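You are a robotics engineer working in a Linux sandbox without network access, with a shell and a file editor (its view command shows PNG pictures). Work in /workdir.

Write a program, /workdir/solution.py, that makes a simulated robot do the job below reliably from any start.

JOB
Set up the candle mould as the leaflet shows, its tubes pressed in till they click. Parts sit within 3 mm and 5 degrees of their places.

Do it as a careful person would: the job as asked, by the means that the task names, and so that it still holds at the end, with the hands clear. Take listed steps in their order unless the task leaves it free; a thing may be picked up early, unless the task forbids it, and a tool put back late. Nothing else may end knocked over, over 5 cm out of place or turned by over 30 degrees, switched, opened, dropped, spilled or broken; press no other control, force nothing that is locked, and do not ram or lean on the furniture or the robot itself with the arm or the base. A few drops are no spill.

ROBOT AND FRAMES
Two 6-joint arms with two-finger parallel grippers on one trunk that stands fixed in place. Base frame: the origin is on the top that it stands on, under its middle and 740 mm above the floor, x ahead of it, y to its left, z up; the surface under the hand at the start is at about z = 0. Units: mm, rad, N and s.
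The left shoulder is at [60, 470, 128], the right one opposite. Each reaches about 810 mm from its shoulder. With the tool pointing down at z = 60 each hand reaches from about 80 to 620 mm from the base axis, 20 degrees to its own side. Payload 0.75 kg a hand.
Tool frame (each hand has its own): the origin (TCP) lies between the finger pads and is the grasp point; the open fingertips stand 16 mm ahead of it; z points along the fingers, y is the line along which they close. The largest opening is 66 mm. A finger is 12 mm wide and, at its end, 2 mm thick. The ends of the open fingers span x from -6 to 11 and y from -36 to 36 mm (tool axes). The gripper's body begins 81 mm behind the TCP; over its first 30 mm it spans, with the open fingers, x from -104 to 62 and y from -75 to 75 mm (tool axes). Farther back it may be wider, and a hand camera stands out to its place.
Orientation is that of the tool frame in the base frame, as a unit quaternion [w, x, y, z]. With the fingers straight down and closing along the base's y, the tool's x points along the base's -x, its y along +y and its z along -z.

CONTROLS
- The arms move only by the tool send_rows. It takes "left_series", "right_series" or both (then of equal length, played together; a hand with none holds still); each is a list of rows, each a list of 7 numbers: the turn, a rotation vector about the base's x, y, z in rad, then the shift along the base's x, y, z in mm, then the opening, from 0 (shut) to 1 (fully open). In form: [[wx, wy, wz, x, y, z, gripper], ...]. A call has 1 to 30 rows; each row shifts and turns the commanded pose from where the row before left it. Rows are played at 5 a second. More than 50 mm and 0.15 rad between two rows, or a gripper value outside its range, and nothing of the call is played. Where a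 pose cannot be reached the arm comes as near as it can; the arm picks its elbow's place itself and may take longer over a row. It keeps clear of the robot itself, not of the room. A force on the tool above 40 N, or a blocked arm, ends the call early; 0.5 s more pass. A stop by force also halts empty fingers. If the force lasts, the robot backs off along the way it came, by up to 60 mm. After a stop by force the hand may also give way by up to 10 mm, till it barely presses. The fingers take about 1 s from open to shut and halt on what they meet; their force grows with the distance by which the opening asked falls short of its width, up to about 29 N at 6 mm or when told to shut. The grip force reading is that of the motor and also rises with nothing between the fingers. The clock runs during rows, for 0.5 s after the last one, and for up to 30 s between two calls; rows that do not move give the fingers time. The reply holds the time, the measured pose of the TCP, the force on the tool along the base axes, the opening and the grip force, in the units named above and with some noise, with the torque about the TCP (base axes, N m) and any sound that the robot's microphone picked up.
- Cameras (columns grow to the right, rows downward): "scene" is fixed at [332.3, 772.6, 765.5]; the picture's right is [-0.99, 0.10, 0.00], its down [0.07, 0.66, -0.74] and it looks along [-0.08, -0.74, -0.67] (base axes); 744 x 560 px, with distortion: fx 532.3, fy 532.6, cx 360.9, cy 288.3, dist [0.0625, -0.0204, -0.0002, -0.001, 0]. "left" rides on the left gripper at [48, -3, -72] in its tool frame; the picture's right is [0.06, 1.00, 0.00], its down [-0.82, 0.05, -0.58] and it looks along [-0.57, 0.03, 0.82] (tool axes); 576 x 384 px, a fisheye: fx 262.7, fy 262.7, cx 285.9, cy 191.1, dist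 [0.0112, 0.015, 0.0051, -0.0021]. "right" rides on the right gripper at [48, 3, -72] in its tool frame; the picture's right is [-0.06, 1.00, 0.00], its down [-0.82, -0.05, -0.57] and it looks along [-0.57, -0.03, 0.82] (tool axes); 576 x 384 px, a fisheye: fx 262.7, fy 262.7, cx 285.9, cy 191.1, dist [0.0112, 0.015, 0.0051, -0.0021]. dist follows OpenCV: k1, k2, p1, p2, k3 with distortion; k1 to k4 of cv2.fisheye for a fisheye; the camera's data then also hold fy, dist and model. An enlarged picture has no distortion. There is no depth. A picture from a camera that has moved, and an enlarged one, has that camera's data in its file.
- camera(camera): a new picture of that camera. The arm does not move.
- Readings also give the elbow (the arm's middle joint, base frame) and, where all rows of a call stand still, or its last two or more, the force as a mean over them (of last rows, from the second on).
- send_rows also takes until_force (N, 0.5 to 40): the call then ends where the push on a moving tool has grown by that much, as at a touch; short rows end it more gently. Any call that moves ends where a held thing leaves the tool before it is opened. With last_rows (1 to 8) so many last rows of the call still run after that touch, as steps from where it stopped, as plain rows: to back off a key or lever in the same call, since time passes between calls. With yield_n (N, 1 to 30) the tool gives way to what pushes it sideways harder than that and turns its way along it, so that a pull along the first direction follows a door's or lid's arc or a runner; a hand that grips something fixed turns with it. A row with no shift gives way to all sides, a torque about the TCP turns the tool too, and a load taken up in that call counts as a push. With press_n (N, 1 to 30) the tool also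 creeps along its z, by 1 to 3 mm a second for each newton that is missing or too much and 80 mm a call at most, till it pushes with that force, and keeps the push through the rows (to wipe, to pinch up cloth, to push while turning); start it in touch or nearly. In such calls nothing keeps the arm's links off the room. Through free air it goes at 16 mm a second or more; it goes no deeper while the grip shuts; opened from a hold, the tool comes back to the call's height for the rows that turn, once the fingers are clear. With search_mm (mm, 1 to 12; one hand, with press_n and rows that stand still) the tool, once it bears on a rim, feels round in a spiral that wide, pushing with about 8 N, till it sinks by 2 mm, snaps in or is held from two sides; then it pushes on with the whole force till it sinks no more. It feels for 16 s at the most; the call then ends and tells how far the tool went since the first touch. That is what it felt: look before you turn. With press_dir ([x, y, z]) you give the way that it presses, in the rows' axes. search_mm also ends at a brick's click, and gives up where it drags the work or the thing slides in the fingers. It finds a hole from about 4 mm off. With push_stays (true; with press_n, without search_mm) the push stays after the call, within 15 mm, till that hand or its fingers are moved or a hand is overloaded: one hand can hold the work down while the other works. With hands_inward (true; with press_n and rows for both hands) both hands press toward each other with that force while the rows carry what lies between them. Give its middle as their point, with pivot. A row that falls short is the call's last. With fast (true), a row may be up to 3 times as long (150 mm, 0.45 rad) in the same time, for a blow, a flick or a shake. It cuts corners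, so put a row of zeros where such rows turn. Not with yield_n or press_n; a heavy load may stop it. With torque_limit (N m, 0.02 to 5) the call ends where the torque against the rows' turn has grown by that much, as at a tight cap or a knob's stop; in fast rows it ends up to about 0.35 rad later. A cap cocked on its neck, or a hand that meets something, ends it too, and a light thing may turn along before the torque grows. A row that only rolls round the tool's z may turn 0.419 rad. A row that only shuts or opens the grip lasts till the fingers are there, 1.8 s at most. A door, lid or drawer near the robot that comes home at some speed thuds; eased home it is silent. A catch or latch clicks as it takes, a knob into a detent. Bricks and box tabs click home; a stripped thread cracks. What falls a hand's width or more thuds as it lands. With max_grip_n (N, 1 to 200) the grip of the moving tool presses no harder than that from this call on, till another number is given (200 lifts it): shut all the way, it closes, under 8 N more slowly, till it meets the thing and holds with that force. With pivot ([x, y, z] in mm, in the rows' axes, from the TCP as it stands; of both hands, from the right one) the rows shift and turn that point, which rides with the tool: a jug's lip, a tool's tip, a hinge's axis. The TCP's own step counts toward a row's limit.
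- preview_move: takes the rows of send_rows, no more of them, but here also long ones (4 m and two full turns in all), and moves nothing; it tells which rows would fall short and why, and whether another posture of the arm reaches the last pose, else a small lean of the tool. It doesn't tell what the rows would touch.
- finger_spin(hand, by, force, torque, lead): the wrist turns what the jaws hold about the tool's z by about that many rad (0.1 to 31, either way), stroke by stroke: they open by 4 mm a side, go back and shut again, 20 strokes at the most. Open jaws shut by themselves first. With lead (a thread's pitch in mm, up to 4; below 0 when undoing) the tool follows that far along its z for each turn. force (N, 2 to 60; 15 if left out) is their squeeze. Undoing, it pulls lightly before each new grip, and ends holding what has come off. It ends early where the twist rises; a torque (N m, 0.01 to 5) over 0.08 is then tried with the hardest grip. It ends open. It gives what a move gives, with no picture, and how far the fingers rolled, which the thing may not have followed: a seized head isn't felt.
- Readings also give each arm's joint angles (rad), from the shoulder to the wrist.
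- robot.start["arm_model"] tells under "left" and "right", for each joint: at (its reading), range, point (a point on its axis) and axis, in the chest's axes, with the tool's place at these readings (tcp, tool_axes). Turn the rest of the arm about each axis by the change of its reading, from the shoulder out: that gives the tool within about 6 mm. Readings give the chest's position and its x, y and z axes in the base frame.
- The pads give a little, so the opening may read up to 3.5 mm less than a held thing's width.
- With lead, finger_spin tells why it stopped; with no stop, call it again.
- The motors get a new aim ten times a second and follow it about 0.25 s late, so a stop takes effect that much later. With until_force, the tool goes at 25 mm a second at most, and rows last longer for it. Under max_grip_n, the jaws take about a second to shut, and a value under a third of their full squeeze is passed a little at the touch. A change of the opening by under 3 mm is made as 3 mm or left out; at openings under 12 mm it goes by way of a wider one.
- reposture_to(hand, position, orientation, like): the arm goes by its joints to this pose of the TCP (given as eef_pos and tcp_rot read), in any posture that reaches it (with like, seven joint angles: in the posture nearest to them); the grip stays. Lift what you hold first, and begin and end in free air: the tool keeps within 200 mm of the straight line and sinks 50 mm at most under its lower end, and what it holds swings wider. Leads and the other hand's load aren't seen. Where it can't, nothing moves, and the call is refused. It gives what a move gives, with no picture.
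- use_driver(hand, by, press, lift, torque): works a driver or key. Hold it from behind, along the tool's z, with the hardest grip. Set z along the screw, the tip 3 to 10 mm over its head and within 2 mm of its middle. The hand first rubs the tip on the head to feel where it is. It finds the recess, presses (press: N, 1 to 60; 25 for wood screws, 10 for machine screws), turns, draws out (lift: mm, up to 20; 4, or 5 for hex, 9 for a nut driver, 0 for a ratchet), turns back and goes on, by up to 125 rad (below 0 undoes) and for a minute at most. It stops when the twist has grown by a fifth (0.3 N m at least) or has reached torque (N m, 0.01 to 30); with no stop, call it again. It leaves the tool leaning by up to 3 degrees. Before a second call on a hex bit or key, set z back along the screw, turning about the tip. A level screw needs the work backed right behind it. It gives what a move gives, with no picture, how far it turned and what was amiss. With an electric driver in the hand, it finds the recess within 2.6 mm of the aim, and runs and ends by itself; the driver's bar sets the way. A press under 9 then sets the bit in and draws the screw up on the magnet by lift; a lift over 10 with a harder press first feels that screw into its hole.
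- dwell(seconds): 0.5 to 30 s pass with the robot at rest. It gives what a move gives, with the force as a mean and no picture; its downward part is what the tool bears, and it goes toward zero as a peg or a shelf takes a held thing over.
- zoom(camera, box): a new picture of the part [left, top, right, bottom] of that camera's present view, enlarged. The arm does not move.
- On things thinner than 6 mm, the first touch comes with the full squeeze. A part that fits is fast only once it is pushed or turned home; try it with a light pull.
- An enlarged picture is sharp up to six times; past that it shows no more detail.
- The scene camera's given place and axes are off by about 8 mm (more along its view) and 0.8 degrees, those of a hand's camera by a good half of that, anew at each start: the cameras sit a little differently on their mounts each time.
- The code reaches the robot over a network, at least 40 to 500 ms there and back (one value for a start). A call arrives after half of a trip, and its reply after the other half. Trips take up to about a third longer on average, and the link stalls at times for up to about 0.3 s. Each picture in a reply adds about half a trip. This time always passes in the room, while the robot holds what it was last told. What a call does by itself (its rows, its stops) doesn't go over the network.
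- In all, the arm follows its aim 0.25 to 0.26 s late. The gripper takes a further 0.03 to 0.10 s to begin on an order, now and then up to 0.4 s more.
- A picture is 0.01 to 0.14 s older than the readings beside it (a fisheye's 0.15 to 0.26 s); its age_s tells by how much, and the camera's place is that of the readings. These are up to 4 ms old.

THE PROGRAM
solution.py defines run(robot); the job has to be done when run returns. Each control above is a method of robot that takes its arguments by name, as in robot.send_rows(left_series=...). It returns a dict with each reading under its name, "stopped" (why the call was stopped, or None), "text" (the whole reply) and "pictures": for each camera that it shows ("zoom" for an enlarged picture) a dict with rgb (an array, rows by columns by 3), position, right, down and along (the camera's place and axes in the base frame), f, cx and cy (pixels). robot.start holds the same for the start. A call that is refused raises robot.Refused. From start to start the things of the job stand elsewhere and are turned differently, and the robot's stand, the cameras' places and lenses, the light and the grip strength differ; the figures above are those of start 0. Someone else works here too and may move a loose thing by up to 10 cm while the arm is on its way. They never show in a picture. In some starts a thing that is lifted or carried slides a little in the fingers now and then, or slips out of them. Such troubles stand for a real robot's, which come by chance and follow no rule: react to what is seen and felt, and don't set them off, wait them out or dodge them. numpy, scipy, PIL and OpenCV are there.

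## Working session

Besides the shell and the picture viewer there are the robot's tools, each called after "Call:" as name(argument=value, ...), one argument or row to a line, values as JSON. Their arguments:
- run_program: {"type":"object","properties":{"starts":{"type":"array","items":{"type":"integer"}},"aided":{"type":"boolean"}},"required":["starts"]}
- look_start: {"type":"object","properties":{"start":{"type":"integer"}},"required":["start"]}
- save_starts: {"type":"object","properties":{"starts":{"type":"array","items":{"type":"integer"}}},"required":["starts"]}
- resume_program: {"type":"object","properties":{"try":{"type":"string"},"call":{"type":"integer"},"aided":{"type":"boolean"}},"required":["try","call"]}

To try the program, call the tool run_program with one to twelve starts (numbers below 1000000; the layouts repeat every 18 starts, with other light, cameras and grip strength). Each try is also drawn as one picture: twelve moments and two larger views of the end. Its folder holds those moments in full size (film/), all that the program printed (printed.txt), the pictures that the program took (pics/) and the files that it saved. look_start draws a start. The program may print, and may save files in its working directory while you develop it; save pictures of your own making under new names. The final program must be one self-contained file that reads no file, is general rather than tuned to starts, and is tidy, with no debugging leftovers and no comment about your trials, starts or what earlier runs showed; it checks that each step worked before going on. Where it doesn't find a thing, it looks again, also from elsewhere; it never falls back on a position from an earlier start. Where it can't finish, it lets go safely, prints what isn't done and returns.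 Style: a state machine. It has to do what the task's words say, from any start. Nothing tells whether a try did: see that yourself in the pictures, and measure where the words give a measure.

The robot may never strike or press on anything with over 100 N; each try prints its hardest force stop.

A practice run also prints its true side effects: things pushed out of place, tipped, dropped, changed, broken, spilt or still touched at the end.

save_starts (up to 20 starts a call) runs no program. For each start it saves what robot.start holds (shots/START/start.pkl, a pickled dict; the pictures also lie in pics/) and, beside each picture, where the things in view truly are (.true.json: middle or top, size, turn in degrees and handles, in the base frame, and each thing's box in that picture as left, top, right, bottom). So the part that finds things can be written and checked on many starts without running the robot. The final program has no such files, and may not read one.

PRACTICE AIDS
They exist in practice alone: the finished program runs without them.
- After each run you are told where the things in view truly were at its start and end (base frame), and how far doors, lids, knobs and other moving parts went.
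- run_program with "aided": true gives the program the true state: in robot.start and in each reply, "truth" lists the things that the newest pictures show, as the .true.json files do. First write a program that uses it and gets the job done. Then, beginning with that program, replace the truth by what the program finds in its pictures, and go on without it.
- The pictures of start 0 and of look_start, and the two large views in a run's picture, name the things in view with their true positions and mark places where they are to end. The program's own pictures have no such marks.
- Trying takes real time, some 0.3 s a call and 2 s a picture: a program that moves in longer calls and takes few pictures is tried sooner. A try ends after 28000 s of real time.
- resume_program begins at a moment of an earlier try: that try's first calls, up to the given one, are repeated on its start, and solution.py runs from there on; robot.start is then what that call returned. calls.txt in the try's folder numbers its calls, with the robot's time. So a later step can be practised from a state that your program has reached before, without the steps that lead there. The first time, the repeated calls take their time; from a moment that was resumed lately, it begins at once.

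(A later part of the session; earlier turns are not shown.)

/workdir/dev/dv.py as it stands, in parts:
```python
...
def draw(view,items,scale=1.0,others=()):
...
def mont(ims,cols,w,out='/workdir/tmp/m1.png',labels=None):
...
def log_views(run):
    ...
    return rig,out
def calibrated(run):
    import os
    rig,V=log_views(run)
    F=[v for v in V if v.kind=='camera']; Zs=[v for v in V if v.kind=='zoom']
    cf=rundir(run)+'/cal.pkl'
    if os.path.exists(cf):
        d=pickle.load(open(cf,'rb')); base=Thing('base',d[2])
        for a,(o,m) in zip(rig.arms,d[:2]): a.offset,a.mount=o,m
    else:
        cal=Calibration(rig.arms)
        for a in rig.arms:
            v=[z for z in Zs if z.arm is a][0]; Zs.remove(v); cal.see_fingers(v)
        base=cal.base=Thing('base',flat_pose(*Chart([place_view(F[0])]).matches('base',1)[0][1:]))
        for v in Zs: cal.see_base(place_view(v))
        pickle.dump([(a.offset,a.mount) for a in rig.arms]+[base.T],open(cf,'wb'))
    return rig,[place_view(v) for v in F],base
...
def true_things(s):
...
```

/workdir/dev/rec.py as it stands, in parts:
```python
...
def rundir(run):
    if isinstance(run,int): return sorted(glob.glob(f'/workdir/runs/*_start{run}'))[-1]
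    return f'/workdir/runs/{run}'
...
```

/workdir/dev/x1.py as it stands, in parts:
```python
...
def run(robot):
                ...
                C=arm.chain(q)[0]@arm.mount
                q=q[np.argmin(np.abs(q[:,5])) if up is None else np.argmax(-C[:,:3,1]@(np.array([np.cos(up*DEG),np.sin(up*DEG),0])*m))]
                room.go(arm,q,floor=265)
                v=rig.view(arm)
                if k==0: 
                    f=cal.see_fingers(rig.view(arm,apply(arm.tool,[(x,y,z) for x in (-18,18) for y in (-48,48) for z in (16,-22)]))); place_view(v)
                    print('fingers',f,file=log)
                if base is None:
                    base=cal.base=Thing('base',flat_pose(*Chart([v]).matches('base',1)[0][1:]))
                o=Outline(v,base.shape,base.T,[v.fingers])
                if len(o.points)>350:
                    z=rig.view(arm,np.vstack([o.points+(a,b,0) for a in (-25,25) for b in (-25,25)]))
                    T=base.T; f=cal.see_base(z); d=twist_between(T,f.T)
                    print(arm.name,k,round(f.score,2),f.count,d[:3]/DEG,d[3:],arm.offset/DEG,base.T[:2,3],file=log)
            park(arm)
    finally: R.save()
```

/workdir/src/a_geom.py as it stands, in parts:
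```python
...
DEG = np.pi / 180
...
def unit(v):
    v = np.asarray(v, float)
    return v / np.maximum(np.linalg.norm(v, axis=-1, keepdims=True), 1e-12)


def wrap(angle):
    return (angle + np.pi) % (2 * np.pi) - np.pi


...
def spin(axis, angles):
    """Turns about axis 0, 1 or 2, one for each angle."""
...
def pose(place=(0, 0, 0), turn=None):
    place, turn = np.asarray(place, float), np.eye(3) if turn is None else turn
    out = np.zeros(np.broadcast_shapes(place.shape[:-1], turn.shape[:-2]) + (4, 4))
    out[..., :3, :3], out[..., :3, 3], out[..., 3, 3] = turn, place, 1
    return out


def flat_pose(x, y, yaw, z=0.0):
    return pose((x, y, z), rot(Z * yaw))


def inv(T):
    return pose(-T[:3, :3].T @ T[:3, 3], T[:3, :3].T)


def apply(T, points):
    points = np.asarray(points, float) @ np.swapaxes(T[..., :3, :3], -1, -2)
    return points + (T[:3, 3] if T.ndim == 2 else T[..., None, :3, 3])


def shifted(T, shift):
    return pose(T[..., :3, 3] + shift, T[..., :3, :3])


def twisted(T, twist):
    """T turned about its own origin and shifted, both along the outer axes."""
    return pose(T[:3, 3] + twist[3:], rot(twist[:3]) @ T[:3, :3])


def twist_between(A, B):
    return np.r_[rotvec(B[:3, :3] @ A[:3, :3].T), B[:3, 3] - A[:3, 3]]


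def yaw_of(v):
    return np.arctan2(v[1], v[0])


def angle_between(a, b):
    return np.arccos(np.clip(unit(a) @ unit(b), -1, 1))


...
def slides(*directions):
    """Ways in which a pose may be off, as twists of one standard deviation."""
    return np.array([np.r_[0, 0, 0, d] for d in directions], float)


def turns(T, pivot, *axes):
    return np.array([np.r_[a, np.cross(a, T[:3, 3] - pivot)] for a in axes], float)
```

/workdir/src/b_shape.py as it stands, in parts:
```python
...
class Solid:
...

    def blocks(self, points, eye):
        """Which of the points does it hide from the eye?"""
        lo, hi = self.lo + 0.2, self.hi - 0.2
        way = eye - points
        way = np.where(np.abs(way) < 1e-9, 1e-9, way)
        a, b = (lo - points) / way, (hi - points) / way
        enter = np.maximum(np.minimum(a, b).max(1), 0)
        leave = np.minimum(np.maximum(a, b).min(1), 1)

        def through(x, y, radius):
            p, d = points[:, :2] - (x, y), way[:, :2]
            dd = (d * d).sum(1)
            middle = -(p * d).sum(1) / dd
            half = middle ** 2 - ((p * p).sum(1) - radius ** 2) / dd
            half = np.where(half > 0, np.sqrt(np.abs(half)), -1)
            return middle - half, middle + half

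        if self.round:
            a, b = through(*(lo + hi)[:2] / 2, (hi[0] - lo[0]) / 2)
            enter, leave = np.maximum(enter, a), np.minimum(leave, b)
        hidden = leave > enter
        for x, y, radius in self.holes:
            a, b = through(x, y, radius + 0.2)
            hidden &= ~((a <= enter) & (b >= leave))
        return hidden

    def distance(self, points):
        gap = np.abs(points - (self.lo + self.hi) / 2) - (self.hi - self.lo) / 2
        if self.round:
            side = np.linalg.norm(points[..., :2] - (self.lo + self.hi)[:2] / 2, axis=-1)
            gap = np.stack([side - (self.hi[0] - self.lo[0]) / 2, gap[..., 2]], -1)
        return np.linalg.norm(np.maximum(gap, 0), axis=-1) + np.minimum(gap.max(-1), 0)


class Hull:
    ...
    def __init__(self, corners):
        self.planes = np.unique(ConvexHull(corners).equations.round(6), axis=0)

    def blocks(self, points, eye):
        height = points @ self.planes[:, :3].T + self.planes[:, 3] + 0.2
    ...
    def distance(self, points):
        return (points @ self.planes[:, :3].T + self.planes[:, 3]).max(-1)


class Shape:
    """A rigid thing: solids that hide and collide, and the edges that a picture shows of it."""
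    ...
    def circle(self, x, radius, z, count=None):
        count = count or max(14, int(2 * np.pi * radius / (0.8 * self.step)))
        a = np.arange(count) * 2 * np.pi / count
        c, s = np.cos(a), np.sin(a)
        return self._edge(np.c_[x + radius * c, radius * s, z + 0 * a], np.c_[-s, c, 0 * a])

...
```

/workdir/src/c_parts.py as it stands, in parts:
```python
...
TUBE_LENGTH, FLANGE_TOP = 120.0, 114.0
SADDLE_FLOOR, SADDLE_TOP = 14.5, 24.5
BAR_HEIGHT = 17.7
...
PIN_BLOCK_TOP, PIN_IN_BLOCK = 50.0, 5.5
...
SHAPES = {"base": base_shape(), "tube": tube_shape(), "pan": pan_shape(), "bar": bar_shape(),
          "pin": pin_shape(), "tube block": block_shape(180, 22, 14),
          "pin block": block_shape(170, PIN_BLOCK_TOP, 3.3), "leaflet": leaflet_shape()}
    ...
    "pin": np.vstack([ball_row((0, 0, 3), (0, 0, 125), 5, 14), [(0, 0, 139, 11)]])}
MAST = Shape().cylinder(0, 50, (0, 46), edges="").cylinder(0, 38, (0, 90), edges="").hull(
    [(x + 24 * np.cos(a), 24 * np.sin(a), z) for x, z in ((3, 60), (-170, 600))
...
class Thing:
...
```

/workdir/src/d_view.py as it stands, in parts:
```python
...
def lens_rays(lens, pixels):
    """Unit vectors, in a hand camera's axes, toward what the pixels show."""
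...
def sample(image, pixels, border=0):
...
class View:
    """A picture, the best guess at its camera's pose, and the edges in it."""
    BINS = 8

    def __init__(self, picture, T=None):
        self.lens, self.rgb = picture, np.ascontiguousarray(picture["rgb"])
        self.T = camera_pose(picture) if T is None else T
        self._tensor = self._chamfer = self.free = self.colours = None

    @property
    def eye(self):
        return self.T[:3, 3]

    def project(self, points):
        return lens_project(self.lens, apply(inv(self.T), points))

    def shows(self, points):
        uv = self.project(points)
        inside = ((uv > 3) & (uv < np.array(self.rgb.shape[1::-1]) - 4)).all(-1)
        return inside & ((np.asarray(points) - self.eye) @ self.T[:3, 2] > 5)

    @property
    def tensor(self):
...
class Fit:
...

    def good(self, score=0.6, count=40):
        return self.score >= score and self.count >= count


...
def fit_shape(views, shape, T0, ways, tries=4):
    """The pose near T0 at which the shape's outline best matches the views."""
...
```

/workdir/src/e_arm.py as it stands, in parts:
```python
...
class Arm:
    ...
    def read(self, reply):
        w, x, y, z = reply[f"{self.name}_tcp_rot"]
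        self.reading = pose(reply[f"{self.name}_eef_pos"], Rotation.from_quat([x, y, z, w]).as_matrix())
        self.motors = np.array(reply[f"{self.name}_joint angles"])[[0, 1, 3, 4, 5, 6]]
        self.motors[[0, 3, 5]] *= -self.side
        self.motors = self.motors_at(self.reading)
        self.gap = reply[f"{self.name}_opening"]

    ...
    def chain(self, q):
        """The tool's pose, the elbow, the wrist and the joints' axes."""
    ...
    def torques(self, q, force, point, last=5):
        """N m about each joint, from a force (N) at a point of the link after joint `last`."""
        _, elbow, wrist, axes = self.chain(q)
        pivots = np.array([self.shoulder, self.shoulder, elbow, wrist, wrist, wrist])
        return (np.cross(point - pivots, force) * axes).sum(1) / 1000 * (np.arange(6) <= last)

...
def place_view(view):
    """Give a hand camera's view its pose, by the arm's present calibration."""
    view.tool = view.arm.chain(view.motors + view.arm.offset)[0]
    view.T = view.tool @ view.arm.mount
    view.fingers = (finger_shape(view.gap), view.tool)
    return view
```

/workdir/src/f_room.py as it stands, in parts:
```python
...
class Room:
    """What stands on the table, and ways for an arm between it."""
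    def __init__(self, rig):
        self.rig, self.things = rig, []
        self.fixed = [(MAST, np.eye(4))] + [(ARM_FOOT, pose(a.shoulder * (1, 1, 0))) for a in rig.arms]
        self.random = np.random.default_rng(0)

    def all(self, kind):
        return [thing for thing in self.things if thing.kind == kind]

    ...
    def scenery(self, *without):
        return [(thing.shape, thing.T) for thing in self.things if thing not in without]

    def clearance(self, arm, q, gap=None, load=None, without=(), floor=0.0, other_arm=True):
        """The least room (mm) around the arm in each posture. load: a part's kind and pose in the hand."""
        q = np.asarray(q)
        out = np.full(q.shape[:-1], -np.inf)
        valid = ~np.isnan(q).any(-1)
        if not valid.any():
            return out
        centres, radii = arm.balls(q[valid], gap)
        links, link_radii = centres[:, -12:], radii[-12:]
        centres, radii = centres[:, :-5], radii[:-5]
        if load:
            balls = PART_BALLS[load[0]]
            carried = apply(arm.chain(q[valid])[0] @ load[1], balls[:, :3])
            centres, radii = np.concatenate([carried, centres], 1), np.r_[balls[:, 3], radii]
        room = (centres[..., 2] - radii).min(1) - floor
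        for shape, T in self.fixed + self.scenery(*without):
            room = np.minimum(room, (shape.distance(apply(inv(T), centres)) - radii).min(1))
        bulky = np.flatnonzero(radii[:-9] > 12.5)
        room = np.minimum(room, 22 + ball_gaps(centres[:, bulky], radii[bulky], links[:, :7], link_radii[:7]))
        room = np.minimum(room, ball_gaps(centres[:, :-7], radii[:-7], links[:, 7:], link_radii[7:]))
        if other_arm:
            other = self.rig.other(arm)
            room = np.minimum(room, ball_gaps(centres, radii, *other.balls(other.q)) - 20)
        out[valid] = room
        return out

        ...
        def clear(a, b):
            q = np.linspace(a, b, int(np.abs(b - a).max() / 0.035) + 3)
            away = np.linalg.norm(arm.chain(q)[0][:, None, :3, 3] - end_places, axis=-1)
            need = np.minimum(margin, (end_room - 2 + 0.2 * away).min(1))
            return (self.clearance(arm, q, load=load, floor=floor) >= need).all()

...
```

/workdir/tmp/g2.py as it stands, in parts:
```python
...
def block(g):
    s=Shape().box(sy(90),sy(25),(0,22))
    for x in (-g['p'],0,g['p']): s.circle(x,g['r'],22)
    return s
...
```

View /workdir/tmp/m1.png

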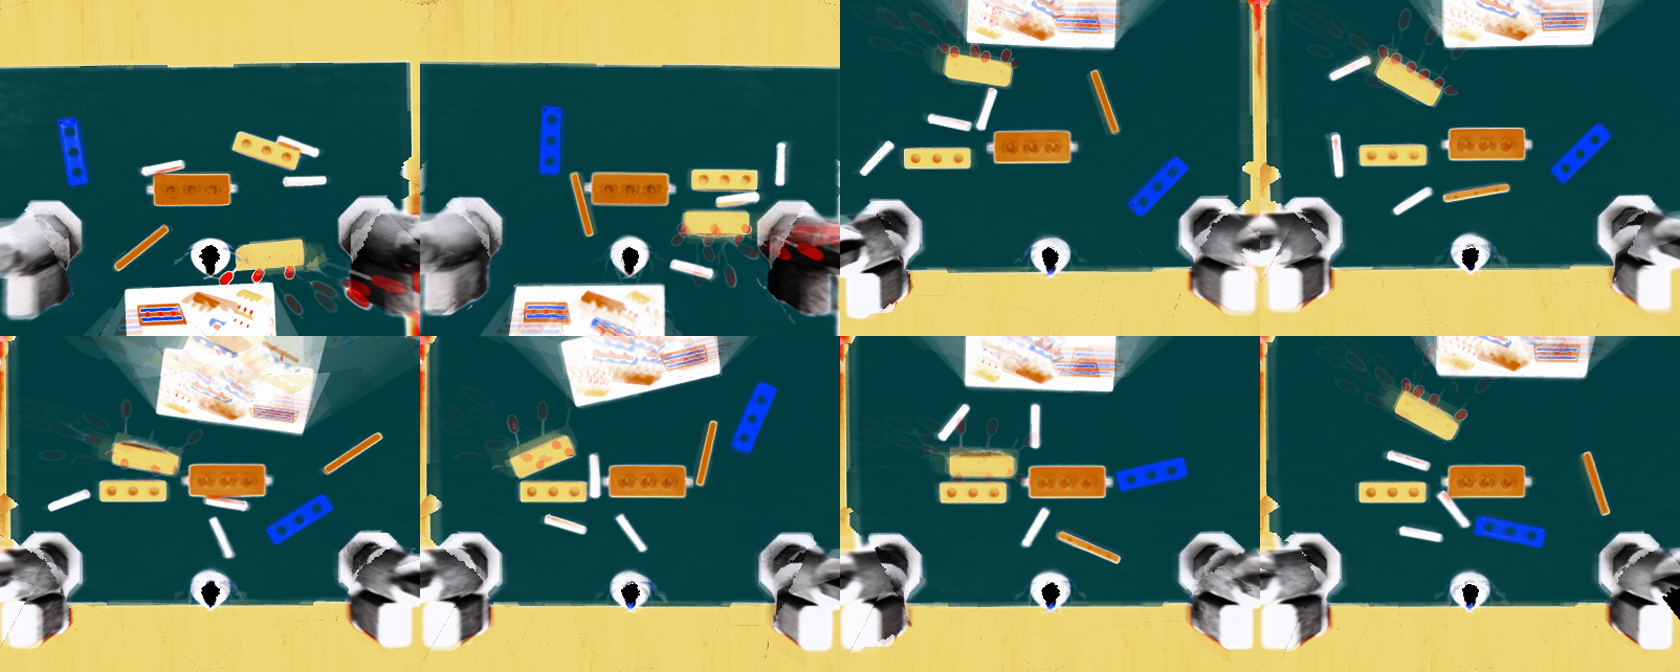

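```bash
cd /workdir; cat > src/g_find.py <<'E'


# ------------------------------------------------------------------ finding things by their colours

# Logarithms of red / green, blue / green and green, less those of the table: middle and spread.
COLOURS = {"table": ((0, 0, -0.05), (0.045, 0.04, 0.45)),
           "grey": ((0.23, 0, -0.15), (0.075, 0.045, 0.6)),
           "brown": ((0.6, -0.37, -0.5), (0.11, 0.16, 0.3)),
           "pale": ((0.41, -0.28, 0.03), (0.055, 0.06, 0.25)),
           "blue": ((-0.08, 0.22, -0.65), (0.14, 0.08, 0.45)),
           "red": ((1.15, -0.11, -0.92), (0.22, 0.09, 0.4)),
           "black": ((0.2, 0, -1.8), (0.15, 0.1, 0.3))}
TABLE_TOP = np.array([(x, y, 0.0) for x in range(-40, 461, 10) for y in range(-520, 521, 10)])

# Things on the table as patches: colour, weight, height, middle (along, across) and size (along, across).
PATTERNS = {
    "base": (("brown", 1, 18, 0, 0, 204, 80),),
    "tube": (("grey", 1.6, 14, 0, 0, 118, 22), ("grey", -1.2, 14, 0, 0, 146, 50)),
    "pan": (("blue", 1.3, 14, 0, 0, 188, 52),),
    "bar": (("brown", 1.6, 14, 0, 0, 178, 14), ("brown", -1.2, 14, 0, 0, 202, 38)),
    "pin": (("red", 0.8, 7, 65, 0, 14, 11), ("grey", 0.7, 7, -12, 0, 120, 5),
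            ("grey", -0.7, 7, -12, 0, 120, 23)),
    "tube block": (("pale", 1.5, 18, 0, 0, 178, 48), ("pale", -0.8, 18, 0, 0, 210, 80)),
    "pin block": (("pale", 1.5, 48, 0, 0, 168, 48), ("pale", -0.8, 48, 0, 0, 200, 80)),
    "leaflet": (("grey", 0.25, 18, 0, -87, 410, 12), ("grey", 0.25, 100, 0, -45, 410, 12),
                ("grey", 0.25, 230, 0, 21, 410, 12), ("table", 0.25, 0, 0, -115, 420, 20))}


def pixel_rays(view):
    """The direction of every other pixel, in the base's axes."""
    v, u = np.mgrid[0:view.rgb.shape[0]:2, 0:view.rgb.shape[1]:2] + 0.5
    return (lens_rays(view.lens, np.c_[u.ravel(), v.ravel()]) @ view.T[:3, :3].T).reshape(u.shape + (3,))


def hidden_by(shape, T, eye, rays):
    centre, radius = shape.bounds()
    centre = apply(T, centre) - eye
    near = rays @ centre > (np.sqrt(centre @ centre - radius ** 2) if centre @ centre > radius ** 2 else -np.inf)
    near[near] = shape.blocks(apply(inv(T), eye + 2000 * rays[near]), apply(inv(T), eye))
    return near


def free_pixels(view):
    """Every other pixel of a hand camera's view: 1 where the robot is not in the way."""
    if view.free is None:
        rays = pixel_rays(view)
        hidden = hidden_by(*view.fingers, view.eye, rays) | (rays @ view.T[:3, 2] < 0.45)
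        for centre, radius in zip(*view.other_arm):
            centre = centre - view.eye
            hidden |= rays @ centre > np.sqrt(max(centre @ centre - radius ** 2, 0))
        view.free = 1 - cv2.dilate(hidden.astype(np.uint8), np.ones((5, 5), np.uint8))
    return view.free


def in_sight(view, points, free=None):
    ahead = (points - view.eye) @ view.T[:3, 2] > 10
    return ahead & (sample(free_pixels(view) if free is None else free, view.project(points) / 2 - 0.25) > 0)


def colour_logs(view):
    logs = np.log(cv2.GaussianBlur(view.rgb.astype(np.float32), (0, 0), 0.8) + 8)
    return logs @ np.array([[1, 0, 0], [-1, -1, 1], [0, 1, 0]], np.float32)


def colour_shares(view):
    """For each colour, how likely it is at every pixel."""
    if view.colours is None:
        logs = colour_logs(view)
        table = sample(logs, view.project(TABLE_TOP[in_sight(view, TABLE_TOP)]))
        logs = logs - np.median(table[table[:, 0] <= np.percentile(table[:, 0], 60)], 0)
        odds = np.array([np.exp(-0.5 * (((logs - middle) / spread) ** 2).sum(2)) / np.prod(spread) ** 0.5
                         for middle, spread in COLOURS.values()], np.float32)
        view.colours = dict(zip(COLOURS, odds / (odds.sum(0) + 0.02)))
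    return view.colours


class Chart:
    """The colours of some views, laid onto level planes over the table."""
    CELL = 3.0

    def __init__(self, views, middle=(270, 0), reach=630):
        self.views, self.planes = views, {}
        self.free = [free_pixels(view).copy() for view in views]
        self.rays = [pixel_rays(view) for view in views]
        steps = np.arange(-reach, reach + 1, self.CELL)
        self.cells = np.array(middle[:2]) + np.stack(np.meshgrid(steps, steps), -1)
        self.allowed = np.ones(self.cells.shape[:2], bool)
        self.sights = {}

    def leave_out(self, scenery):
        """Don't count the pixels that show these things."""
        for view, free, rays in zip(self.views, self.free, self.rays):
            for shape, T in scenery:
                free[hidden_by(shape, T, view.eye, rays)] = 0
        self.planes.clear()

    def plane(self, colour, z):
        if z not in self.sights:
            points = np.dstack([self.cells, np.full(self.cells.shape[:2], z)])
            self.sights[z] = [(view.project(points).astype(np.float32),
                               (np.maximum(unit(view.eye - points)[..., 2], 0) ** 4).astype(np.float32))
                              for view in self.views]
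        if (colour, z) not in self.planes:
            total, weights = 0, 1e-4
            for view, free, (pixels, steep) in zip(self.views, self.free, self.sights[z]):
                weight = steep * sample(free, pixels / 2 - 0.25)
                total, weights = total + weight * sample(colour_shares(view)[colour], pixels), weights + weight
            self.planes[colour, z] = total / weights
        return self.planes[colour, z]

    def table_outline(self):
        table = cv2.erode((self.plane("table", 0) > 0.6).astype(np.uint8), np.ones((7, 7), np.uint8))
        _, labels, stats, _ = cv2.connectedComponentsWithStats(table)
        points = self.cells[(stats[labels, cv2.CC_STAT_AREA] > 1500) & (table > 0)]
        return ConvexHull(points).equations

    def peaks(self, score, count, least, apart):
        """The best cells of a score, as (score, row, column)."""
        score, found = np.float32(score * self.allowed), []
        while len(found) < count and score.max() > least:
            i, j = np.unravel_index(score.argmax(), score.shape)
            found.append((score[i, j], i, j))
            cv2.circle(score, (int(j), int(i)), int(apart / self.CELL), 0, -1)
        return found

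    def matches(self, kind, count, least=0.45):
        """The likeliest places of a pattern, as (score, pose on the table)."""
        size = len(self.cells)
        side = int(1.42 * size) | 1
        best, yaws = np.zeros((size, size), np.float32), np.zeros((size, size))
        lopsided = any(patch[3] or patch[4] for patch in PATTERNS[kind])
        for degrees in range(0, 360 if lopsided else 180, 3 if kind == "pin" else 6):
            level = cv2.getRotationMatrix2D(((size - 1) / 2, (size - 1) / 2), degrees, 1)
            level[:, 2] += (side - size) / 2
            score = 0
            for colour, weight, z, along, across, *patch in PATTERNS[kind]:
                offset = np.array([[0, 0, along], [0, 0, across]]) / self.CELL
                turned = cv2.warpAffine(self.plane(colour, z), level - offset, (side, side))
                score = score + weight * cv2.blur(turned, tuple(int(p / self.CELL) | 1 for p in patch))
            score = cv2.warpAffine(score, level, (size, size), flags=cv2.INTER_LINEAR | cv2.WARP_INVERSE_MAP)
            best, yaws = np.maximum(best, score), np.where(score > best, degrees * DEG, yaws)
        return [(s, flat_pose(*self.cells[i, j], yaws[i, j])) for s, i, j in self.peaks(best, count, least, 24)]

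    def posts(self, colour, heights, radius, count, least=0.35):
        """The likeliest places of a round upright thing, as (score, pose on the table)."""
        inner, outer = (int(k * radius / self.CELL) | 1 for k in (1.4, 4))
        layers = [self.plane(colour, z) for z in heights]
        score = np.min([1.2 * cv2.blur(a, (inner, inner)) - 0.8 * cv2.blur(a, (outer, outer))
                        for a in layers], 0)
        return [(s, flat_pose(*self.cells[i, j], 0)) for s, i, j in self.peaks(score, count, least, 30)]


def table_ways(T, middle, shift, turn, height=1.0):
    return np.vstack([slides(X * shift, Y * shift, Z * height), turns(T, middle, Z * turn * DEG)])


def guesses(chart, kind, count):
    """Places where a thing of this kind may be, the likeliest first; for each, the ways it may lie."""
    found = [(score, [T @ rest for rest in RESTS[kind]]) for score, T in chart.matches(kind, 3 * count + 1)]
    if kind == "tube":
        found += [(score + 0.3, [T, T @ pose(Z * TUBE_LENGTH, spin(0, np.pi))])
                  for score, T in chart.posts("grey", (14, 48, 100), 13, count)]
    if kind == "pin":
        found += [(score + 1, [shifted(T, Z * PIN_IN_BLOCK)])
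                  for score, T in chart.posts("red", (141, 148), 7.8, count + 2)]
    return sorted(found, key=lambda guess: -guess[0])


def confirm(views, kind, poses, scenery):
    """Fit each pose in the views that show the place best; the best fit, and its score over those views."""
    shape, middle = SHAPES[kind], Thing(kind, poses[0]).middle
    points = apply(poses[0], shape.points[::4])
    worth = [in_sight(view, points).mean() ** 2 * unit(view.eye - middle)[2] / np.linalg.norm(view.eye - middle)
             for view in views]
    views = [views[k] for k in np.argsort(worth)[::-1][:2] if worth[k] > 0.4 * max(worth)]
    doubt = (20, 3, 2) if kind == "leaflet" else (3.5, 3, 1)
    fits = [[fit_shape([(view, [view.fingers, *scenery])], shape, T, table_ways(T, middle, *doubt), 2)
             for view in views] for T in poses]
    best = max(fits, key=lambda each: sum(max(fit.merit, 0) for fit in each))
    return max(best, key=lambda fit: fit.merit, default=Fit(poses[0]))


def find_things(chart, room, wanted):
    """Add to the room what the chart shows of the things wanted (kind: how many)."""
    if room.table is not None:
        chart.allowed = (chart.cells @ room.table[:, :2].T + room.table[:, 2]).max(-1) < -10
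    chart.leave_out(room.fixed + room.scenery())
    for kind, count in wanted.items():
        found = []
        for score, poses in guesses(chart, kind, count) if count else ():
            if len(found) < count and not room.overlaps(Thing(kind, poses[0])):
                fit = confirm(chart.views, kind, poses, room.scenery())
                if DEBUG: print("   ", kind, round(float(score), 2), Thing(kind, fit.T).middle.round(), round(fit.score, 2), fit.count, round(fit.merit, 2))
                if fit.count > 12 and min(score, 1) + fit.score > 1.35:
                    found.append(Thing(kind, fit.T))
                    room.things.append(found[-1])
        if found:
            chart.leave_out([(thing.shape, thing.T) for thing in found])
DEBUG=False
E
python3 - <<'E'
s=open('/workdir/src/b_shape.py').read()
s=s.replace('''        self.planes = np.unique(ConvexHull(corners).equations.round(6), axis=0)
''','''        self.planes = np.unique(ConvexHull(corners).equations.round(6), axis=0)
        self.lo, self.hi = np.min(corners, 0), np.max(corners, 0)
''')
s=s.replace('''    def blocks(self, points, eye):
        hidden = np.zeros(len(points), bool)
''','''    def bounds(self):
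        """The centre and radius of a ball around it."""
        lo, hi = np.min([s.lo for s in self.solids], 0), np.max([s.hi for s in self.solids], 0)
        return (lo + hi) / 2, np.linalg.norm(hi - lo) / 2

    def blocks(self, points, eye):
        hidden = np.zeros(len(points), bool)
''')
open('/workdir/src/b_shape.py','w').write(s)
s=open('/workdir/src/c_parts.py').read()
s=s.replace('''MAST = Shape()''','''# How each thing can lie on the table, seen from a frame under its middle with x along it.
LYING_TUBE = pose((-60, 0, 12.95), spin(1, 88.2 * DEG))
RESTS = {kind: [np.eye(4)] for kind in SHAPES}
RESTS["tube"] = [LYING_TUBE, flat_pose(0, 0, np.pi) @ LYING_TUBE]
RESTS["pin"] = [pose((-74, 0, 1.9), spin(1, 87.4 * DEG))]
RESTS["pan"].append(pose(Z * SADDLE_TOP, spin(0, np.pi)))
RESTS["bar"] += [pose(Z * height / 2, spin(0, roll * DEG)) @ pose(-Z * BAR_HEIGHT / 2)
                 for roll, height in ((90, 16.1), (-90, 16.1), (180, BAR_HEIGHT))]
MAST = Shape()''')
open('/workdir/src/c_parts.py','w').write(s)
s=open('/workdir/src/f_room.py').read()
s=s.replace("self.rig, self.things = rig, []","self.rig, self.things, self.table = rig, [], None")
s=s.replace('''    def clearance(self''','''    def overlaps(self, thing):
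        """Would the thing stand inside another? Only pins stand in their block."""
        centre, radius = thing.shape.bounds()
        points = apply(thing.T, np.vstack([centre, centre + 0.8 * (thing.shape.points[::5] - centre)]))
        others = [t for t in self.things if {t.kind, thing.kind} != {"pin", "pin block"}]
        return any(shape.distance(apply(inv(T), points)).min() < -1.5 or np.linalg.norm(
            apply(T, shape.bounds()[0]) - points[0]) < 15 for shape, T in self.fixed + [(t.shape, t.T) for t in others])

    def clearance(self''')
open('/workdir/src/f_room.py','w').write(s)
E
sed -i "s/Thing('base',flat_pose(\*Chart(\[place_view(F\[0\])\]).matches('base',1)\[0\]\[1:\]))/Thing('base',Chart([place_view(F[0])]).matches('base',1)[0][1])/" dev/dv.py
sed -i "s/Thing('base',flat_pose(\*Chart(\[v\]).matches('base',1)\[0\]\[1:\]))/Thing('base',Chart([v]).matches('base',1)[0][1])/" dev/x1.py
cat > tmp/c5.py <<'E'
exec(open('/workdir/dev/dv.py').read())
DEBUG='-v' in sys.argv
for s in [int(a) for a in sys.argv[1:] if a!='-v']:
    rig,F,base=calibrated(s); th=true_things(s); room=Room(rig); room.things.append(base)
    t=time.time(); c=Chart(F); room.table=c.table_outline()
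    find_things(c,room,{'leaflet':1,'pin block':1,'pin':3,'tube block':1,'pan':1,'bar':1,'tube':3})
    o=[]
    for a in th:
        m=[b for b in room.all(a.kind) if np.linalg.norm(a.middle-b.middle)<30]
        if not m: o.append(f'MISS {a.kind}'); continue
        b=m[0]; d=np.linalg.norm((a.middle-b.middle)[:2]); ang=angle_between(a.T[:3,2],b.T[:3,2])/DEG
        if a.kind not in('tube','pin'): ang=max(ang,abs(wrap(2*(yaw_of(a.T[:,0])-yaw_of(b.T[:,0]))))/2/DEG)
        o.append(f'{a.kind[:3]} {d:.0f}/{ang:.0f}')
    print(s,len(room.things),round(time.time()-t,1),', '.join(o))
    pickle.dump([(t.kind,t.T) for t in room.things],open(rundir(s)+'/things.pkl','wb'))
E
python3 tmp/c5.py -v 18 23; python3 tmp/c5.py 19 20 21 22 26 27
```

```text
    leaflet 0.63 [-194.   30.   10.] 0.89 81 0.57
    pin block 0.86 [   8. -180.   12.] 0.95 306 0.61
    pin 1.99 [  11. -239.  145.] 0.75 122 0.44
    pin 1.95 [   5. -179.  144.] 0.79 124 0.49
    pin 1.91 [  -0. -118.  144.] 0.73 128 0.45
    tube block 0.84 [ 299. -162.   11.] 1.0 328 0.76
    pan 1.01 [297. 395.   9.] 0.8 658 0.54
    bar 0.92 [ 20. 195.   8.] 0.68 267 0.51
    tube 1.02 [ 213. -271.   15.] 0.66 196 0.37
    tube 0.92 [ 307. -251.   15.] 0.58 163 0.34
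    tube 0.91 [252. 136.  15.] 0.71 236 0.39
18 12 11.0 pan 8/1, bar 5/180, pin 2/0, pin 1/0, pin 2/0, tub 6/176, tub 2/1, tub 5/1, tub 3/1, pin 2/1
    leaflet 0.95 [675. -28.  13.] 0.9 116 0.56
    pin block 0.83 [385. 250.  11.] 0.95 306 0.64
    pin 1.98 [412. 195. 145.] 0.87 53 0.48
    pin 1.97 [388. 251. 145.] 0.89 53 0.5
    pin 1.95 [365. 307. 144.] 0.79 120 0.5
    tube block 0.84 [285. 219.  11.] 1.0 279 0.75
    pan 1.12 [ 497. -355.    9.] 0.81 674 0.48
    bar 0.94 [ 395. -221.    8.] 0.99 275 0.68
    tube 1.01 [169.  -1.  15.] 0.8 205 0.47
    tube 0.93 [327. 102.  15.] 0.64 224 0.33
    tube 0.88 [190. 185.  15.] 0.63 224 0.36
23 12 13.6 pan 6/0, bar 5/90, pin 6/0, pin 5/0, pin 5/0, tub 2/3, tub 5/0, tub 5/0, tub 5/0, pin 4/0, lea 8/0
19 12 14.4 pan 2/0, bar 3/90, pin 4/0, pin 6/0, tub 9/176, tub 6/1, tub 13/0, tub 4/1, pin 5/1
20 12 12.4 pan 2/1, bar 4/90, pin 3/0, pin 3/0, pin 3/0, tub 7/0, tub 7/0, MISS tube, tub 6/0, pin 3/0, lea 7/1
21 12 17.1 pan 7/0, bar 8/90, pin 7/0, pin 7/0, pin 7/0, tub 5/0, tub 5/1, tub 1/4, tub 6/0, pin 6/0, lea 11/0
22 12 18.5 pan 6/0, bar 9/90, pin 5/0, pin 6/0, pin 6/0, tub 7/4, tub 5/1, tub 8/0, pin 6/0, tub 7/0, lea 9/1
26 12 16.1 pan 5/0, bar 4/180, pin 2/0, pin 2/0, pin 2/0, tub 2/0, tub 2/2, tub 9/1, pin 2/1, tub 2/0, lea 7/0
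27 12 11.1 pan 5/0, bar 7/90, pin 5/0, pin 4/0, pin 4/0, tub 2/0, tub 5/0, tub 5/0, tub 3/0, pin 5/0, lea 8/0
```

```bash
cd /workdir; python3 tmp/c5.py -v 20 | tail -7; python3 - <<'E'
exec(open('/workdir/dev/dv.py').read())
rig,F,base=calibrated(20); th=[Thing(k,T) for k,T in pickle.load(open(rundir(20)+'/things.pkl','rb'))]
mont([draw(F[k],[(t.shape,t.T) for t in th],1.5,[F[k].fingers]) for k in (4,5)],2,864)
E
```

```text
    tube block 0.83 [277. 325.  10.] 1.0 350 0.76
    pan 1.06 [ 194. -310.    9.] 0.79 584 0.54
    bar 0.91 [ 442. -156.    8.] 0.87 285 0.6
    tube 1.01 [320. 455.  60.] 0.71 80 0.27
    tube 1.0 [276. 497.  15.] 0.71 112 0.4
    tube 0.99 [418. 185.  15.] 0.54 197 0.34
20 12 10.0 pan 2/1, bar 4/90, pin 3/0, pin 3/0, pin 3/0, tub 7/0, tub 7/0, MISS tube, tub 6/0, pin 3/0, lea 7/1
```

View /workdir/tmp/m1.png

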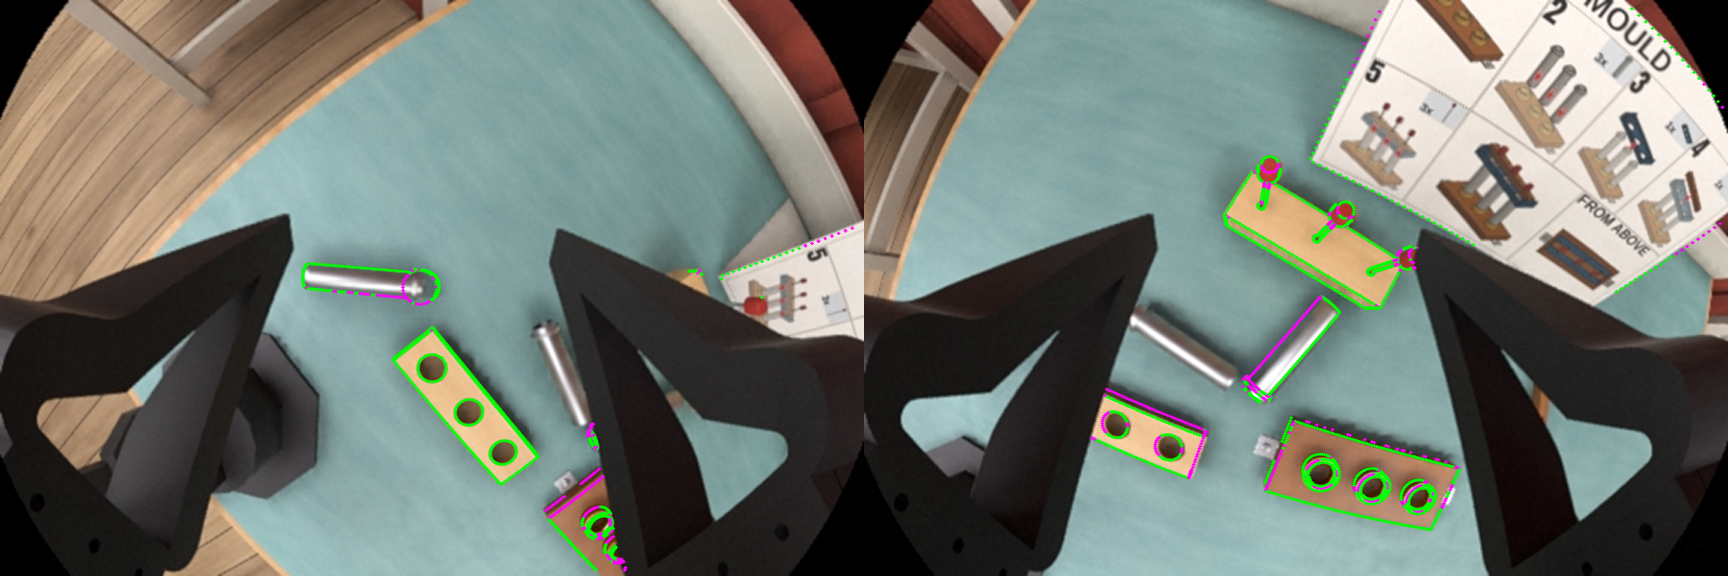

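```bash
cd /workdir; cat > tmp/c6.py <<'E'
exec(open('/workdir/dev/dv.py').read())
import os
def obs(s):
    fn=rundir(s)+'/obs.pkl'
    rig,F,base=calibrated(s)
    if os.path.exists(fn): return rig,F,base,pickle.load(open(fn,'rb'))
    th=[t for t in true_things(s) if t.kind not in('leaflet','tube')]+[base]; O=[]
    for k,v in enumerate(F):
        for j,t in enumerate(th):
            P=apply(t.T,t.shape.points[::4])
            if in_sight(v,P).mean()<0.8 or unit(v.eye-t.middle)[2]<0.5: continue
            f=fit_shape([(v,[v.fingers]+[(o.shape,o.T) for o in th if o is not t])],t.shape,t.T,np.vstack([turns(t.T,v.eye,*v.T[:3,:2].T*0.7*DEG),turns(t.T,t.middle,Z*DEG)]),2)
            if f.score>0.7: O.append((k,t.kind,t.middle,unit(apply(inv(v.T),Thing(t.kind,f.T).middle))))
    pickle.dump(O,open(fn,'wb')); return rig,F,base,O
def load(arm,q):
    tool,elbow,wrist,_=arm.chain(q)
    W=((7.8,0.3*arm.shoulder+0.7*elbow,1),(7.4,0.45*elbow+0.55*wrist,2),(8.8,apply(tool,(-10,0,-115)),5))
    return sum(arm.torques(q,-Z*w,p,l) for w,p,l in W)
for s in map(int,sys.argv[1:]):
    rig,F,base,O=obs(s); LD=[load(v.arm,v.motors) for v in F]
    def res(x,mode):
        C=[]
        for v,ld in zip(F,LD):
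            p=x[2:].reshape(2,-1)[int(v.arm.side<0)]
            q=v.motors+v.arm.offset+p[:6]*DEG
            if 'flex' in mode: q=q+p[12:18]*DEG*ld*np.array([1,.1,.2,1,1,1])
            if 'play' in mode: q=q+p[18:24]*DEG*np.tanh(ld*30)*0.5
            C.append(inv(v.arm.chain(q)[0]@twisted(v.arm.mount,p[6:12]*[.5*DEG,.5*DEG,.5*DEG,1,1,1])))
        r=[(unit(apply(C[k],m+(np.r_[x[:2],0]*10 if kind=='base' else 0)))-d)[:2]/DEG for k,kind,m,d in O]
        return np.r_[np.ravel(r)/0.15,x]
    o=[f'{s} n={len(O)} now {np.sqrt(np.mean(res(np.zeros(50),"")[:-50]**2))*.15:.2f}']
    for mode in ('','flex','play'):
        r=least_squares(res,np.zeros(50),args=(mode,),method='lm'); p=r.x[2:].reshape(2,-1)
        o.append(f'{mode} {np.sqrt(np.mean(r.fun[:-50]**2))*.15:.2f}')
        if mode=='': o.append(f'base {base.T[:2,3]+r.x[:2]*10} {p[0,:6]} {p[1,:6]}')
        if mode=='flex': o.append(f'\n     {p[0,12:18]} {p[1,12:18]}')
    print(' '.join(o))
E
python3 tmp/c6.py 19 20 21 22 23 26 27
```

```text
19 n=46 now 0.32  0.14 base [190.64   0.35] [ 0.19 -0.38  0.27 -0.06 -0.02 -0.14] [ 0.43  0.65 -1.14 -0.58  0.39 -0.26] flex 0.13 
     [ 0.   -0.36  0.44 -0.26  0.37  0.04] [ 0.    0.14 -0.77  0.24  0.41 -0.18] play 0.13
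20 n=41 now 0.26  0.11 base [309.53  49.74] [ 0.31  0.86 -0.75 -0.27  0.19  0.09] [-0.64  0.14 -0.28  0.55  0.36 -0.15] flex 0.10 
     [ 0.    0.05 -0.05  0.38  0.57  0.06] [ 0.    0.33 -0.03  0.17 -0.    0.19] play 0.10
21 n=46 now 0.59  0.13 base [310.32 -49.54] [-0.12 -0.44  0.46 -0.56  0.19 -0.17] [ 0.68 -0.72  0.82  0.08 -0.04  0.67] flex 0.11 
     [0.   0.69 0.38 0.01 0.45 0.22] [ 0.    0.37  0.88  0.05  0.3  -0.37] play 0.11
22 n=37 now 0.52  0.07 base [309.52 -50.49] [-0.09 -0.68  0.7  -0.57  0.02 -0.1 ] [ 0.23 -1.03  0.95  0.46 -0.02  0.34] flex 0.06 
     [ 0.    0.19  0.21 -0.12 -0.09  0.02] [ 0.    0.24  0.26 -0.37 -0.42 -0.15] play 0.07
23 n=38 now 0.36  0.05 base [309.98 -50.01] [ 0.38 -0.37  0.46 -0.72  0.07 -0.1 ] [-0.14  0.09  0.02  0.51  0.11 -0.15] flex 0.05 
     [ 0.    0.27  0.24  0.11 -0.01 -0.  ] [ 0.    0.02  0.05  0.13 -0.17 -0.02] play 0.05
26 n=46 now 0.23  0.06 base [309.76 -50.15] [ 0.23 -0.11  0.17 -0.44  0.01  0.25] [-0.23 -0.28  0.43  0.46 -0.1  -0.04] flex 0.05 
     [ 0.   -0.08  0.25  0.1   0.14 -0.06] [ 0.    0.04  0.28 -0.03 -0.2   0.01] play 0.05
27 n=46 now 0.36  0.10 base [309.3  -49.77] [ 0.26 -0.05 -0.02 -0.64  0.19  0.16] [-0.25 -0.23  0.53  0.55 -0.08 -0.23] flex 0.09 
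     [ 0.    0.18 -0.19  0.16  0.1   0.16] [ 0.    0.33  1.09  0.48  0.02 -0.11] play 0.09
```

```bash
cd /workdir; cat > src/h_calib.py <<'E'


# ------------------------------------------------------------------ calibration

def camera_ways(view, T, angle, shift):
    """The ways in which a thing seems off because the camera's pose is."""
    return np.vstack([turns(T, view.eye, *np.eye(3) * angle * DEG), slides(*np.eye(3) * shift)])


class Calibration:
    """The joints' offsets, the cameras' mounts and the things' places that best explain what was seen."""
    OFFSETS = np.array([1.0, 0.6, 1.0, 2.5, 2.5, 2.5]) * DEG
    TIP = pose((0, 0, 10))

    def __init__(self, arms):
        self.arms, self.base, self.sightings, self.bearings = arms, None, [], []
        self.mounts = {arm: (arm.given_mount, np.r_[np.full(3, 0.45 * DEG), 5, 5, 5]) for arm in arms}

    def count(self, arm):
        return sum(view.arm is arm for view, *_ in self.sightings)

    def see_fingers(self, view):
        """Learn where the camera sits from the fingers in its picture."""
        view.T = view.tool @ view.arm.given_mount
        fit = fit_shape([(view, ())], view.fingers[0], view.tool, camera_ways(view, view.tool, 0.5, 5))
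        if fit.good(0.85):
            view.arm.mount = inv(fit.T) @ view.T
            self.mounts[view.arm] = view.arm.mount, np.r_[np.full(3, 0.45 * DEG), 0.4, 0.4, 0.7]
        return fit.good(0.85)

    def see_base(self, view, scenery=()):
        """The base is large and rigid enough to tell the camera's whole pose."""
        doubt = ((2.8, 10), (1.8, 7), (1.3, 5), (1.0, 4))[min(self.count(view.arm), 3)]
        fit = Fit(self.base.T)
        for _ in range(3):
            fit = max(fit, fit_shape([(view, [view.fingers, *scenery])], self.base.shape, fit.T,
                                     camera_ways(view, fit.T, *doubt), 6), key=lambda f: f.merit)
            if fit.good(0.87):
                break
        if fit.good(0.75, 200):
            slack = np.vstack([turns(fit.T, view.eye, *np.eye(3) * 0.08 * DEG),
                               turns(fit.T, fit.T[:3, 3], X * 0.5 * DEG, Y * 0.5 * DEG, Z * 0.15 * DEG),
                               slides(*0.3 * np.eye(3), 0.007 * (fit.T[:3, 3] - view.eye))])
            whiten = np.linalg.inv(np.linalg.cholesky(2 * fit.cov + slack.T @ slack))
            self.sightings.append((view, view.T, fit.T, whiten))
            self.solve()
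        return fit

    def see_landmarks(self, views, room):
        """Other things tell the directions in which the cameras saw them."""
        for view, thing in itertools.product(views, room.things):
            if thing.kind in ("tube", "leaflet") or unit(view.eye - thing.middle)[2] < 0.5:
                continue
            if in_sight(view, apply(thing.T, thing.shape.points[::4])).mean() > 0.8:
                ways = np.vstack([turns(thing.T, view.eye, *view.T[:3, :2].T * 0.6 * DEG),
                                  turns(thing.T, thing.middle, Z * DEG)])
                fit = fit_shape([(view, [view.fingers, *room.scenery(thing)])], thing.shape, thing.T, ways, 2)
                if fit.good(0.7):
                    self.bearings.append((view, thing, unit(apply(inv(view.T), Thing(thing.kind, fit.T).middle))))
        self.solve()

    def unpack(self, x):
        found = {}
        for arm, own in zip(self.arms, x[:24].reshape(2, 12)):
            mount, play = self.mounts[arm]
            found[arm] = own[:6] * self.OFFSETS, twisted(self.TIP, own[6:] * play) @ inv(self.TIP) @ mount
        return found

    def solve(self):
        things = list(dict.fromkeys([self.base] + [thing for _, thing, _ in self.bearings]))
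        views = list(dict.fromkeys(seen[0] for seen in self.sightings + self.bearings))
        middles = {thing: thing.middle for thing in things}

        def moves(x):
            return dict(zip(things, np.c_[x[25:].reshape(-1, 2), np.zeros(len(things))]))

        def misses(x):
            found, shifts = self.unpack(x), moves(x)
            back = {v: inv(v.arm.chain(v.motors + found[v.arm][0])[0] @ found[v.arm][1]) for v in views}
            base = twisted(self.base.T, np.r_[Z * x[24], shifts[self.base]])
            errors = [whiten @ twist_between(seen, camera @ back[view] @ base)
                      for view, camera, seen, whiten in self.sightings]
            errors += [(unit(apply(back[view], middles[thing] + shifts[thing])) - seen) / (0.12 * DEG)
                       for view, thing, seen in self.bearings]
            return np.concatenate([x[:24], x[24:] / 1e3] + [e / (1 + e @ e / 10) ** 0.3 for e in errors])

        x = least_squares(misses, np.zeros(25 + 2 * len(things)), method="lm", xtol=1e-4, ftol=1e-4).x
        for arm, (offset, mount) in self.unpack(x).items():
            arm.offset, arm.mount = offset, mount
        for thing, shift in moves(x).items():
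            thing.T = twisted(thing.T, np.r_[Z * x[24] * (thing is self.base), shift])
E
python3 - <<'E'
s=open('/workdir/src/g_find.py').read()
a=s.index('def guesses('); b=s.index('def confirm(')
s=s[:a]+'''def guesses(chart, kind, count):
    """Places where a thing of this kind may be, the likeliest first; for each, the ways it may lie."""
    if kind == "pin":
        for score, T in chart.posts("red", (141, 148), 7.8, count + 2):
            yield score, [shifted(T, Z * PIN_IN_BLOCK)]
    found = [(score, [T @ rest for rest in RESTS[kind]]) for score, T in chart.matches(kind, 3 * count + 1)]
    if kind == "tube":
        found += [(score, [T, T @ pose(Z * TUBE_LENGTH, spin(0, np.pi))])
                  for score, T in chart.posts("grey", (14, 48, 100), 13, count)]
    yield from sorted(found, key=lambda guess: -guess[0])


'''+s[b:]
a=s.index('    best = max(fits, key=lambda each'); b=s.index('def find_things')
s=s[:a]+'''    best = max(fits, key=lambda each: sum(fit.evidence for fit in each))
    return max(best, key=lambda fit: fit.evidence, default=Fit(poses[0]))


'''+s[b:]
s=s.replace('''            if len(found) < count and not room.overlaps(Thing(kind, poses[0])):''','''            if not room.overlaps(Thing(kind, poses[0])):''')
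s=s.replace('''                    room.things.append(found[-1])
''','''                    room.things.append(found[-1])
            if len(found) == count:
                break
''')
s=s.replace("CELL = 3.0","CELL = 3.5")
open('/workdir/src/g_find.py','w').write(s)
s=open('/workdir/src/d_view.py').read()
s=s.replace('''    def good(self''','''    @property
    def evidence(self):
        """Grows with the edges that it explains, and shrinks with those that it claims in vain."""
        return self.count * max(self.merit - 0.2, -1)

    def good(self''')
open('/workdir/src/d_view.py','w').write(s)
s=open('/workdir/dev/dv.py').read()
a=s.index('def calibrated'); b=s.index('NAMES=')
s=s[:a]+'''WANT={'leaflet':1,'pin block':1,'pin':3,'tube block':1,'pan':1,'bar':1,'tube':3}
def calibrated(run,fresh=False):
    import os
    rig,V=log_views(run); room=Room(rig)
    F=[v for v in V if v.kind=='camera']; Zs=[v for v in V if v.kind=='zoom']
    cf=rundir(run)+'/cal2.pkl'
    if os.path.exists(cf) and not fresh:
        d=pickle.load(open(cf,'rb')); room.things=[Thing(k,T) for k,T in d[2]]; room.table=d[3]
        for a,(o,m) in zip(rig.arms,d[:2]): a.offset,a.mount=o,m
    else:
        cal=Calibration(rig.arms); t=[time.time()]
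        for a in rig.arms:
            v=[z for z in Zs if z.arm is a][0]; Zs.remove(v); cal.see_fingers(v)
        base=cal.base=Thing('base',Chart([place_view(F[0])]).matches('base',1)[0][1]); room.things.append(base)
        for v in Zs: cal.see_base(place_view(v))
        t.append(time.time())
        c=Chart([place_view(v) for v in F]); room.table=c.table_outline(); find_things(c,room,{k:n for k,n in WANT.items() if k!='tube'}); t.append(time.time())
        cal.see_landmarks(F,room); t.append(time.time())
        find_things(Chart([place_view(v) for v in F]),room,{'tube':3}); t.append(time.time()); print(np.diff(t).round(1),len(cal.bearings),end=' ')
        pickle.dump([(a.offset,a.mount) for a in rig.arms]+[[(t.kind,t.T) for t in room.things],room.table],open(cf,'wb'))
    return rig,[place_view(v) for v in F],room
'''+s[b:]
open('/workdir/dev/dv.py','w').write(s)
E
cat > tmp/c5.py <<'E'
exec(open('/workdir/dev/dv.py').read())
DEBUG='-v' in sys.argv
for s in [int(a) for a in sys.argv[1:] if a!='-v']:
    rig,F,room=calibrated(s,True); th=true_things(s)
    o=[]
    for a in sorted(th,key=lambda t:t.kind):
        m=[b for b in room.all(a.kind) if np.linalg.norm(a.middle-b.middle)<30]
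        if not m: o.append(f'MISS {a.kind}'); continue
        b=m[0]; d=np.linalg.norm((a.middle-b.middle)[:2]); ang=angle_between(a.T[:3,2],b.T[:3,2])/DEG
        if a.kind not in('tube','pin'): ang=max(ang,abs(wrap(2*(yaw_of(a.T[:,0])-yaw_of(b.T[:,0]))))/2/DEG)
        o.append(f'{a.kind[:3]} {d:.0f}/{ang:.0f}')
    print(s,len(room.things),room.things[0].T[:2,3].round(1),', '.join(o))
E
python3 tmp/c5.py 19 20 21 22 > tmp/o1 & python3 tmp/c5.py 18 23 26 27 > tmp/o2; wait; cat tmp/o1 tmp/o2
```

```text
[ 9.5 10.9  5.1  3.4] 46 19 11 [190.7  -0.8] bar 3/1, pan 5/0, pin 4/0, pin 3/0, pin 1/1, MISS tube, tub 5/5, tub 10/0, tub 2/1
[ 8.2 10.3  4.4  2.4] 39 20 12 [307.3  52.8] bar 4/1, lea 9/1, pan 1/1, pin 7/0, pin 6/0, pin 6/0, pin 7/1, tub 9/0, tub 9/0, tub 7/2, tub 7/1
[7.1 8.4 4.6 3. ] 45 21 12 [316.1 -46.6] bar 7/0, lea 10/0, pan 9/0, pin 6/0, pin 6/0, pin 6/0, pin 5/0, tub 12/0, tub 3/1, tub 4/4, tub 4/0
[5.1 7.3 3.3 2. ] 39 22 12 [315.5 -49.2] bar 7/90, lea 8/0, pan 6/0, pin 4/0, pin 5/0, pin 5/0, pin 4/0, tub 6/4, tub 3/0, tub 6/1, tub 5/0
[8.5 9.7 3.1 2.3] 21 18 12 [189.9  51.4] bar 2/1, pan 5/1, pin 2/0, pin 1/0, pin 0/0, pin 3/1, tub 4/2, tub 4/1, tub 4/0, tub 3/1
[6.9 9.9 4.6 2.2] 39 23 12 [310.8 -51.6] bar 2/0, lea 4/0, pan 3/0, pin 4/0, pin 3/0, pin 3/0, pin 2/0, tub 4/6, tub 1/0, tub 2/0, tub 2/0
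[7.7 7.  5.1 2.1] 45 26 12 [310.9 -49.8] bar 1/0, lea 6/0, pan 2/0, pin 1/0, pin 1/0, pin 1/0, pin 0/0, tub 2/0, tub 0/2, tub 8/2, tub 1/0
[7.  6.4 4.6 2.3] 46 27 12 [311.8 -48.1] bar 4/1, lea 1/1, pan 3/0, pin 5/0, pin 4/0, pin 4/0, pin 4/0, tub 3/0, tub 4/0, tub 5/3, tub 3/0
```

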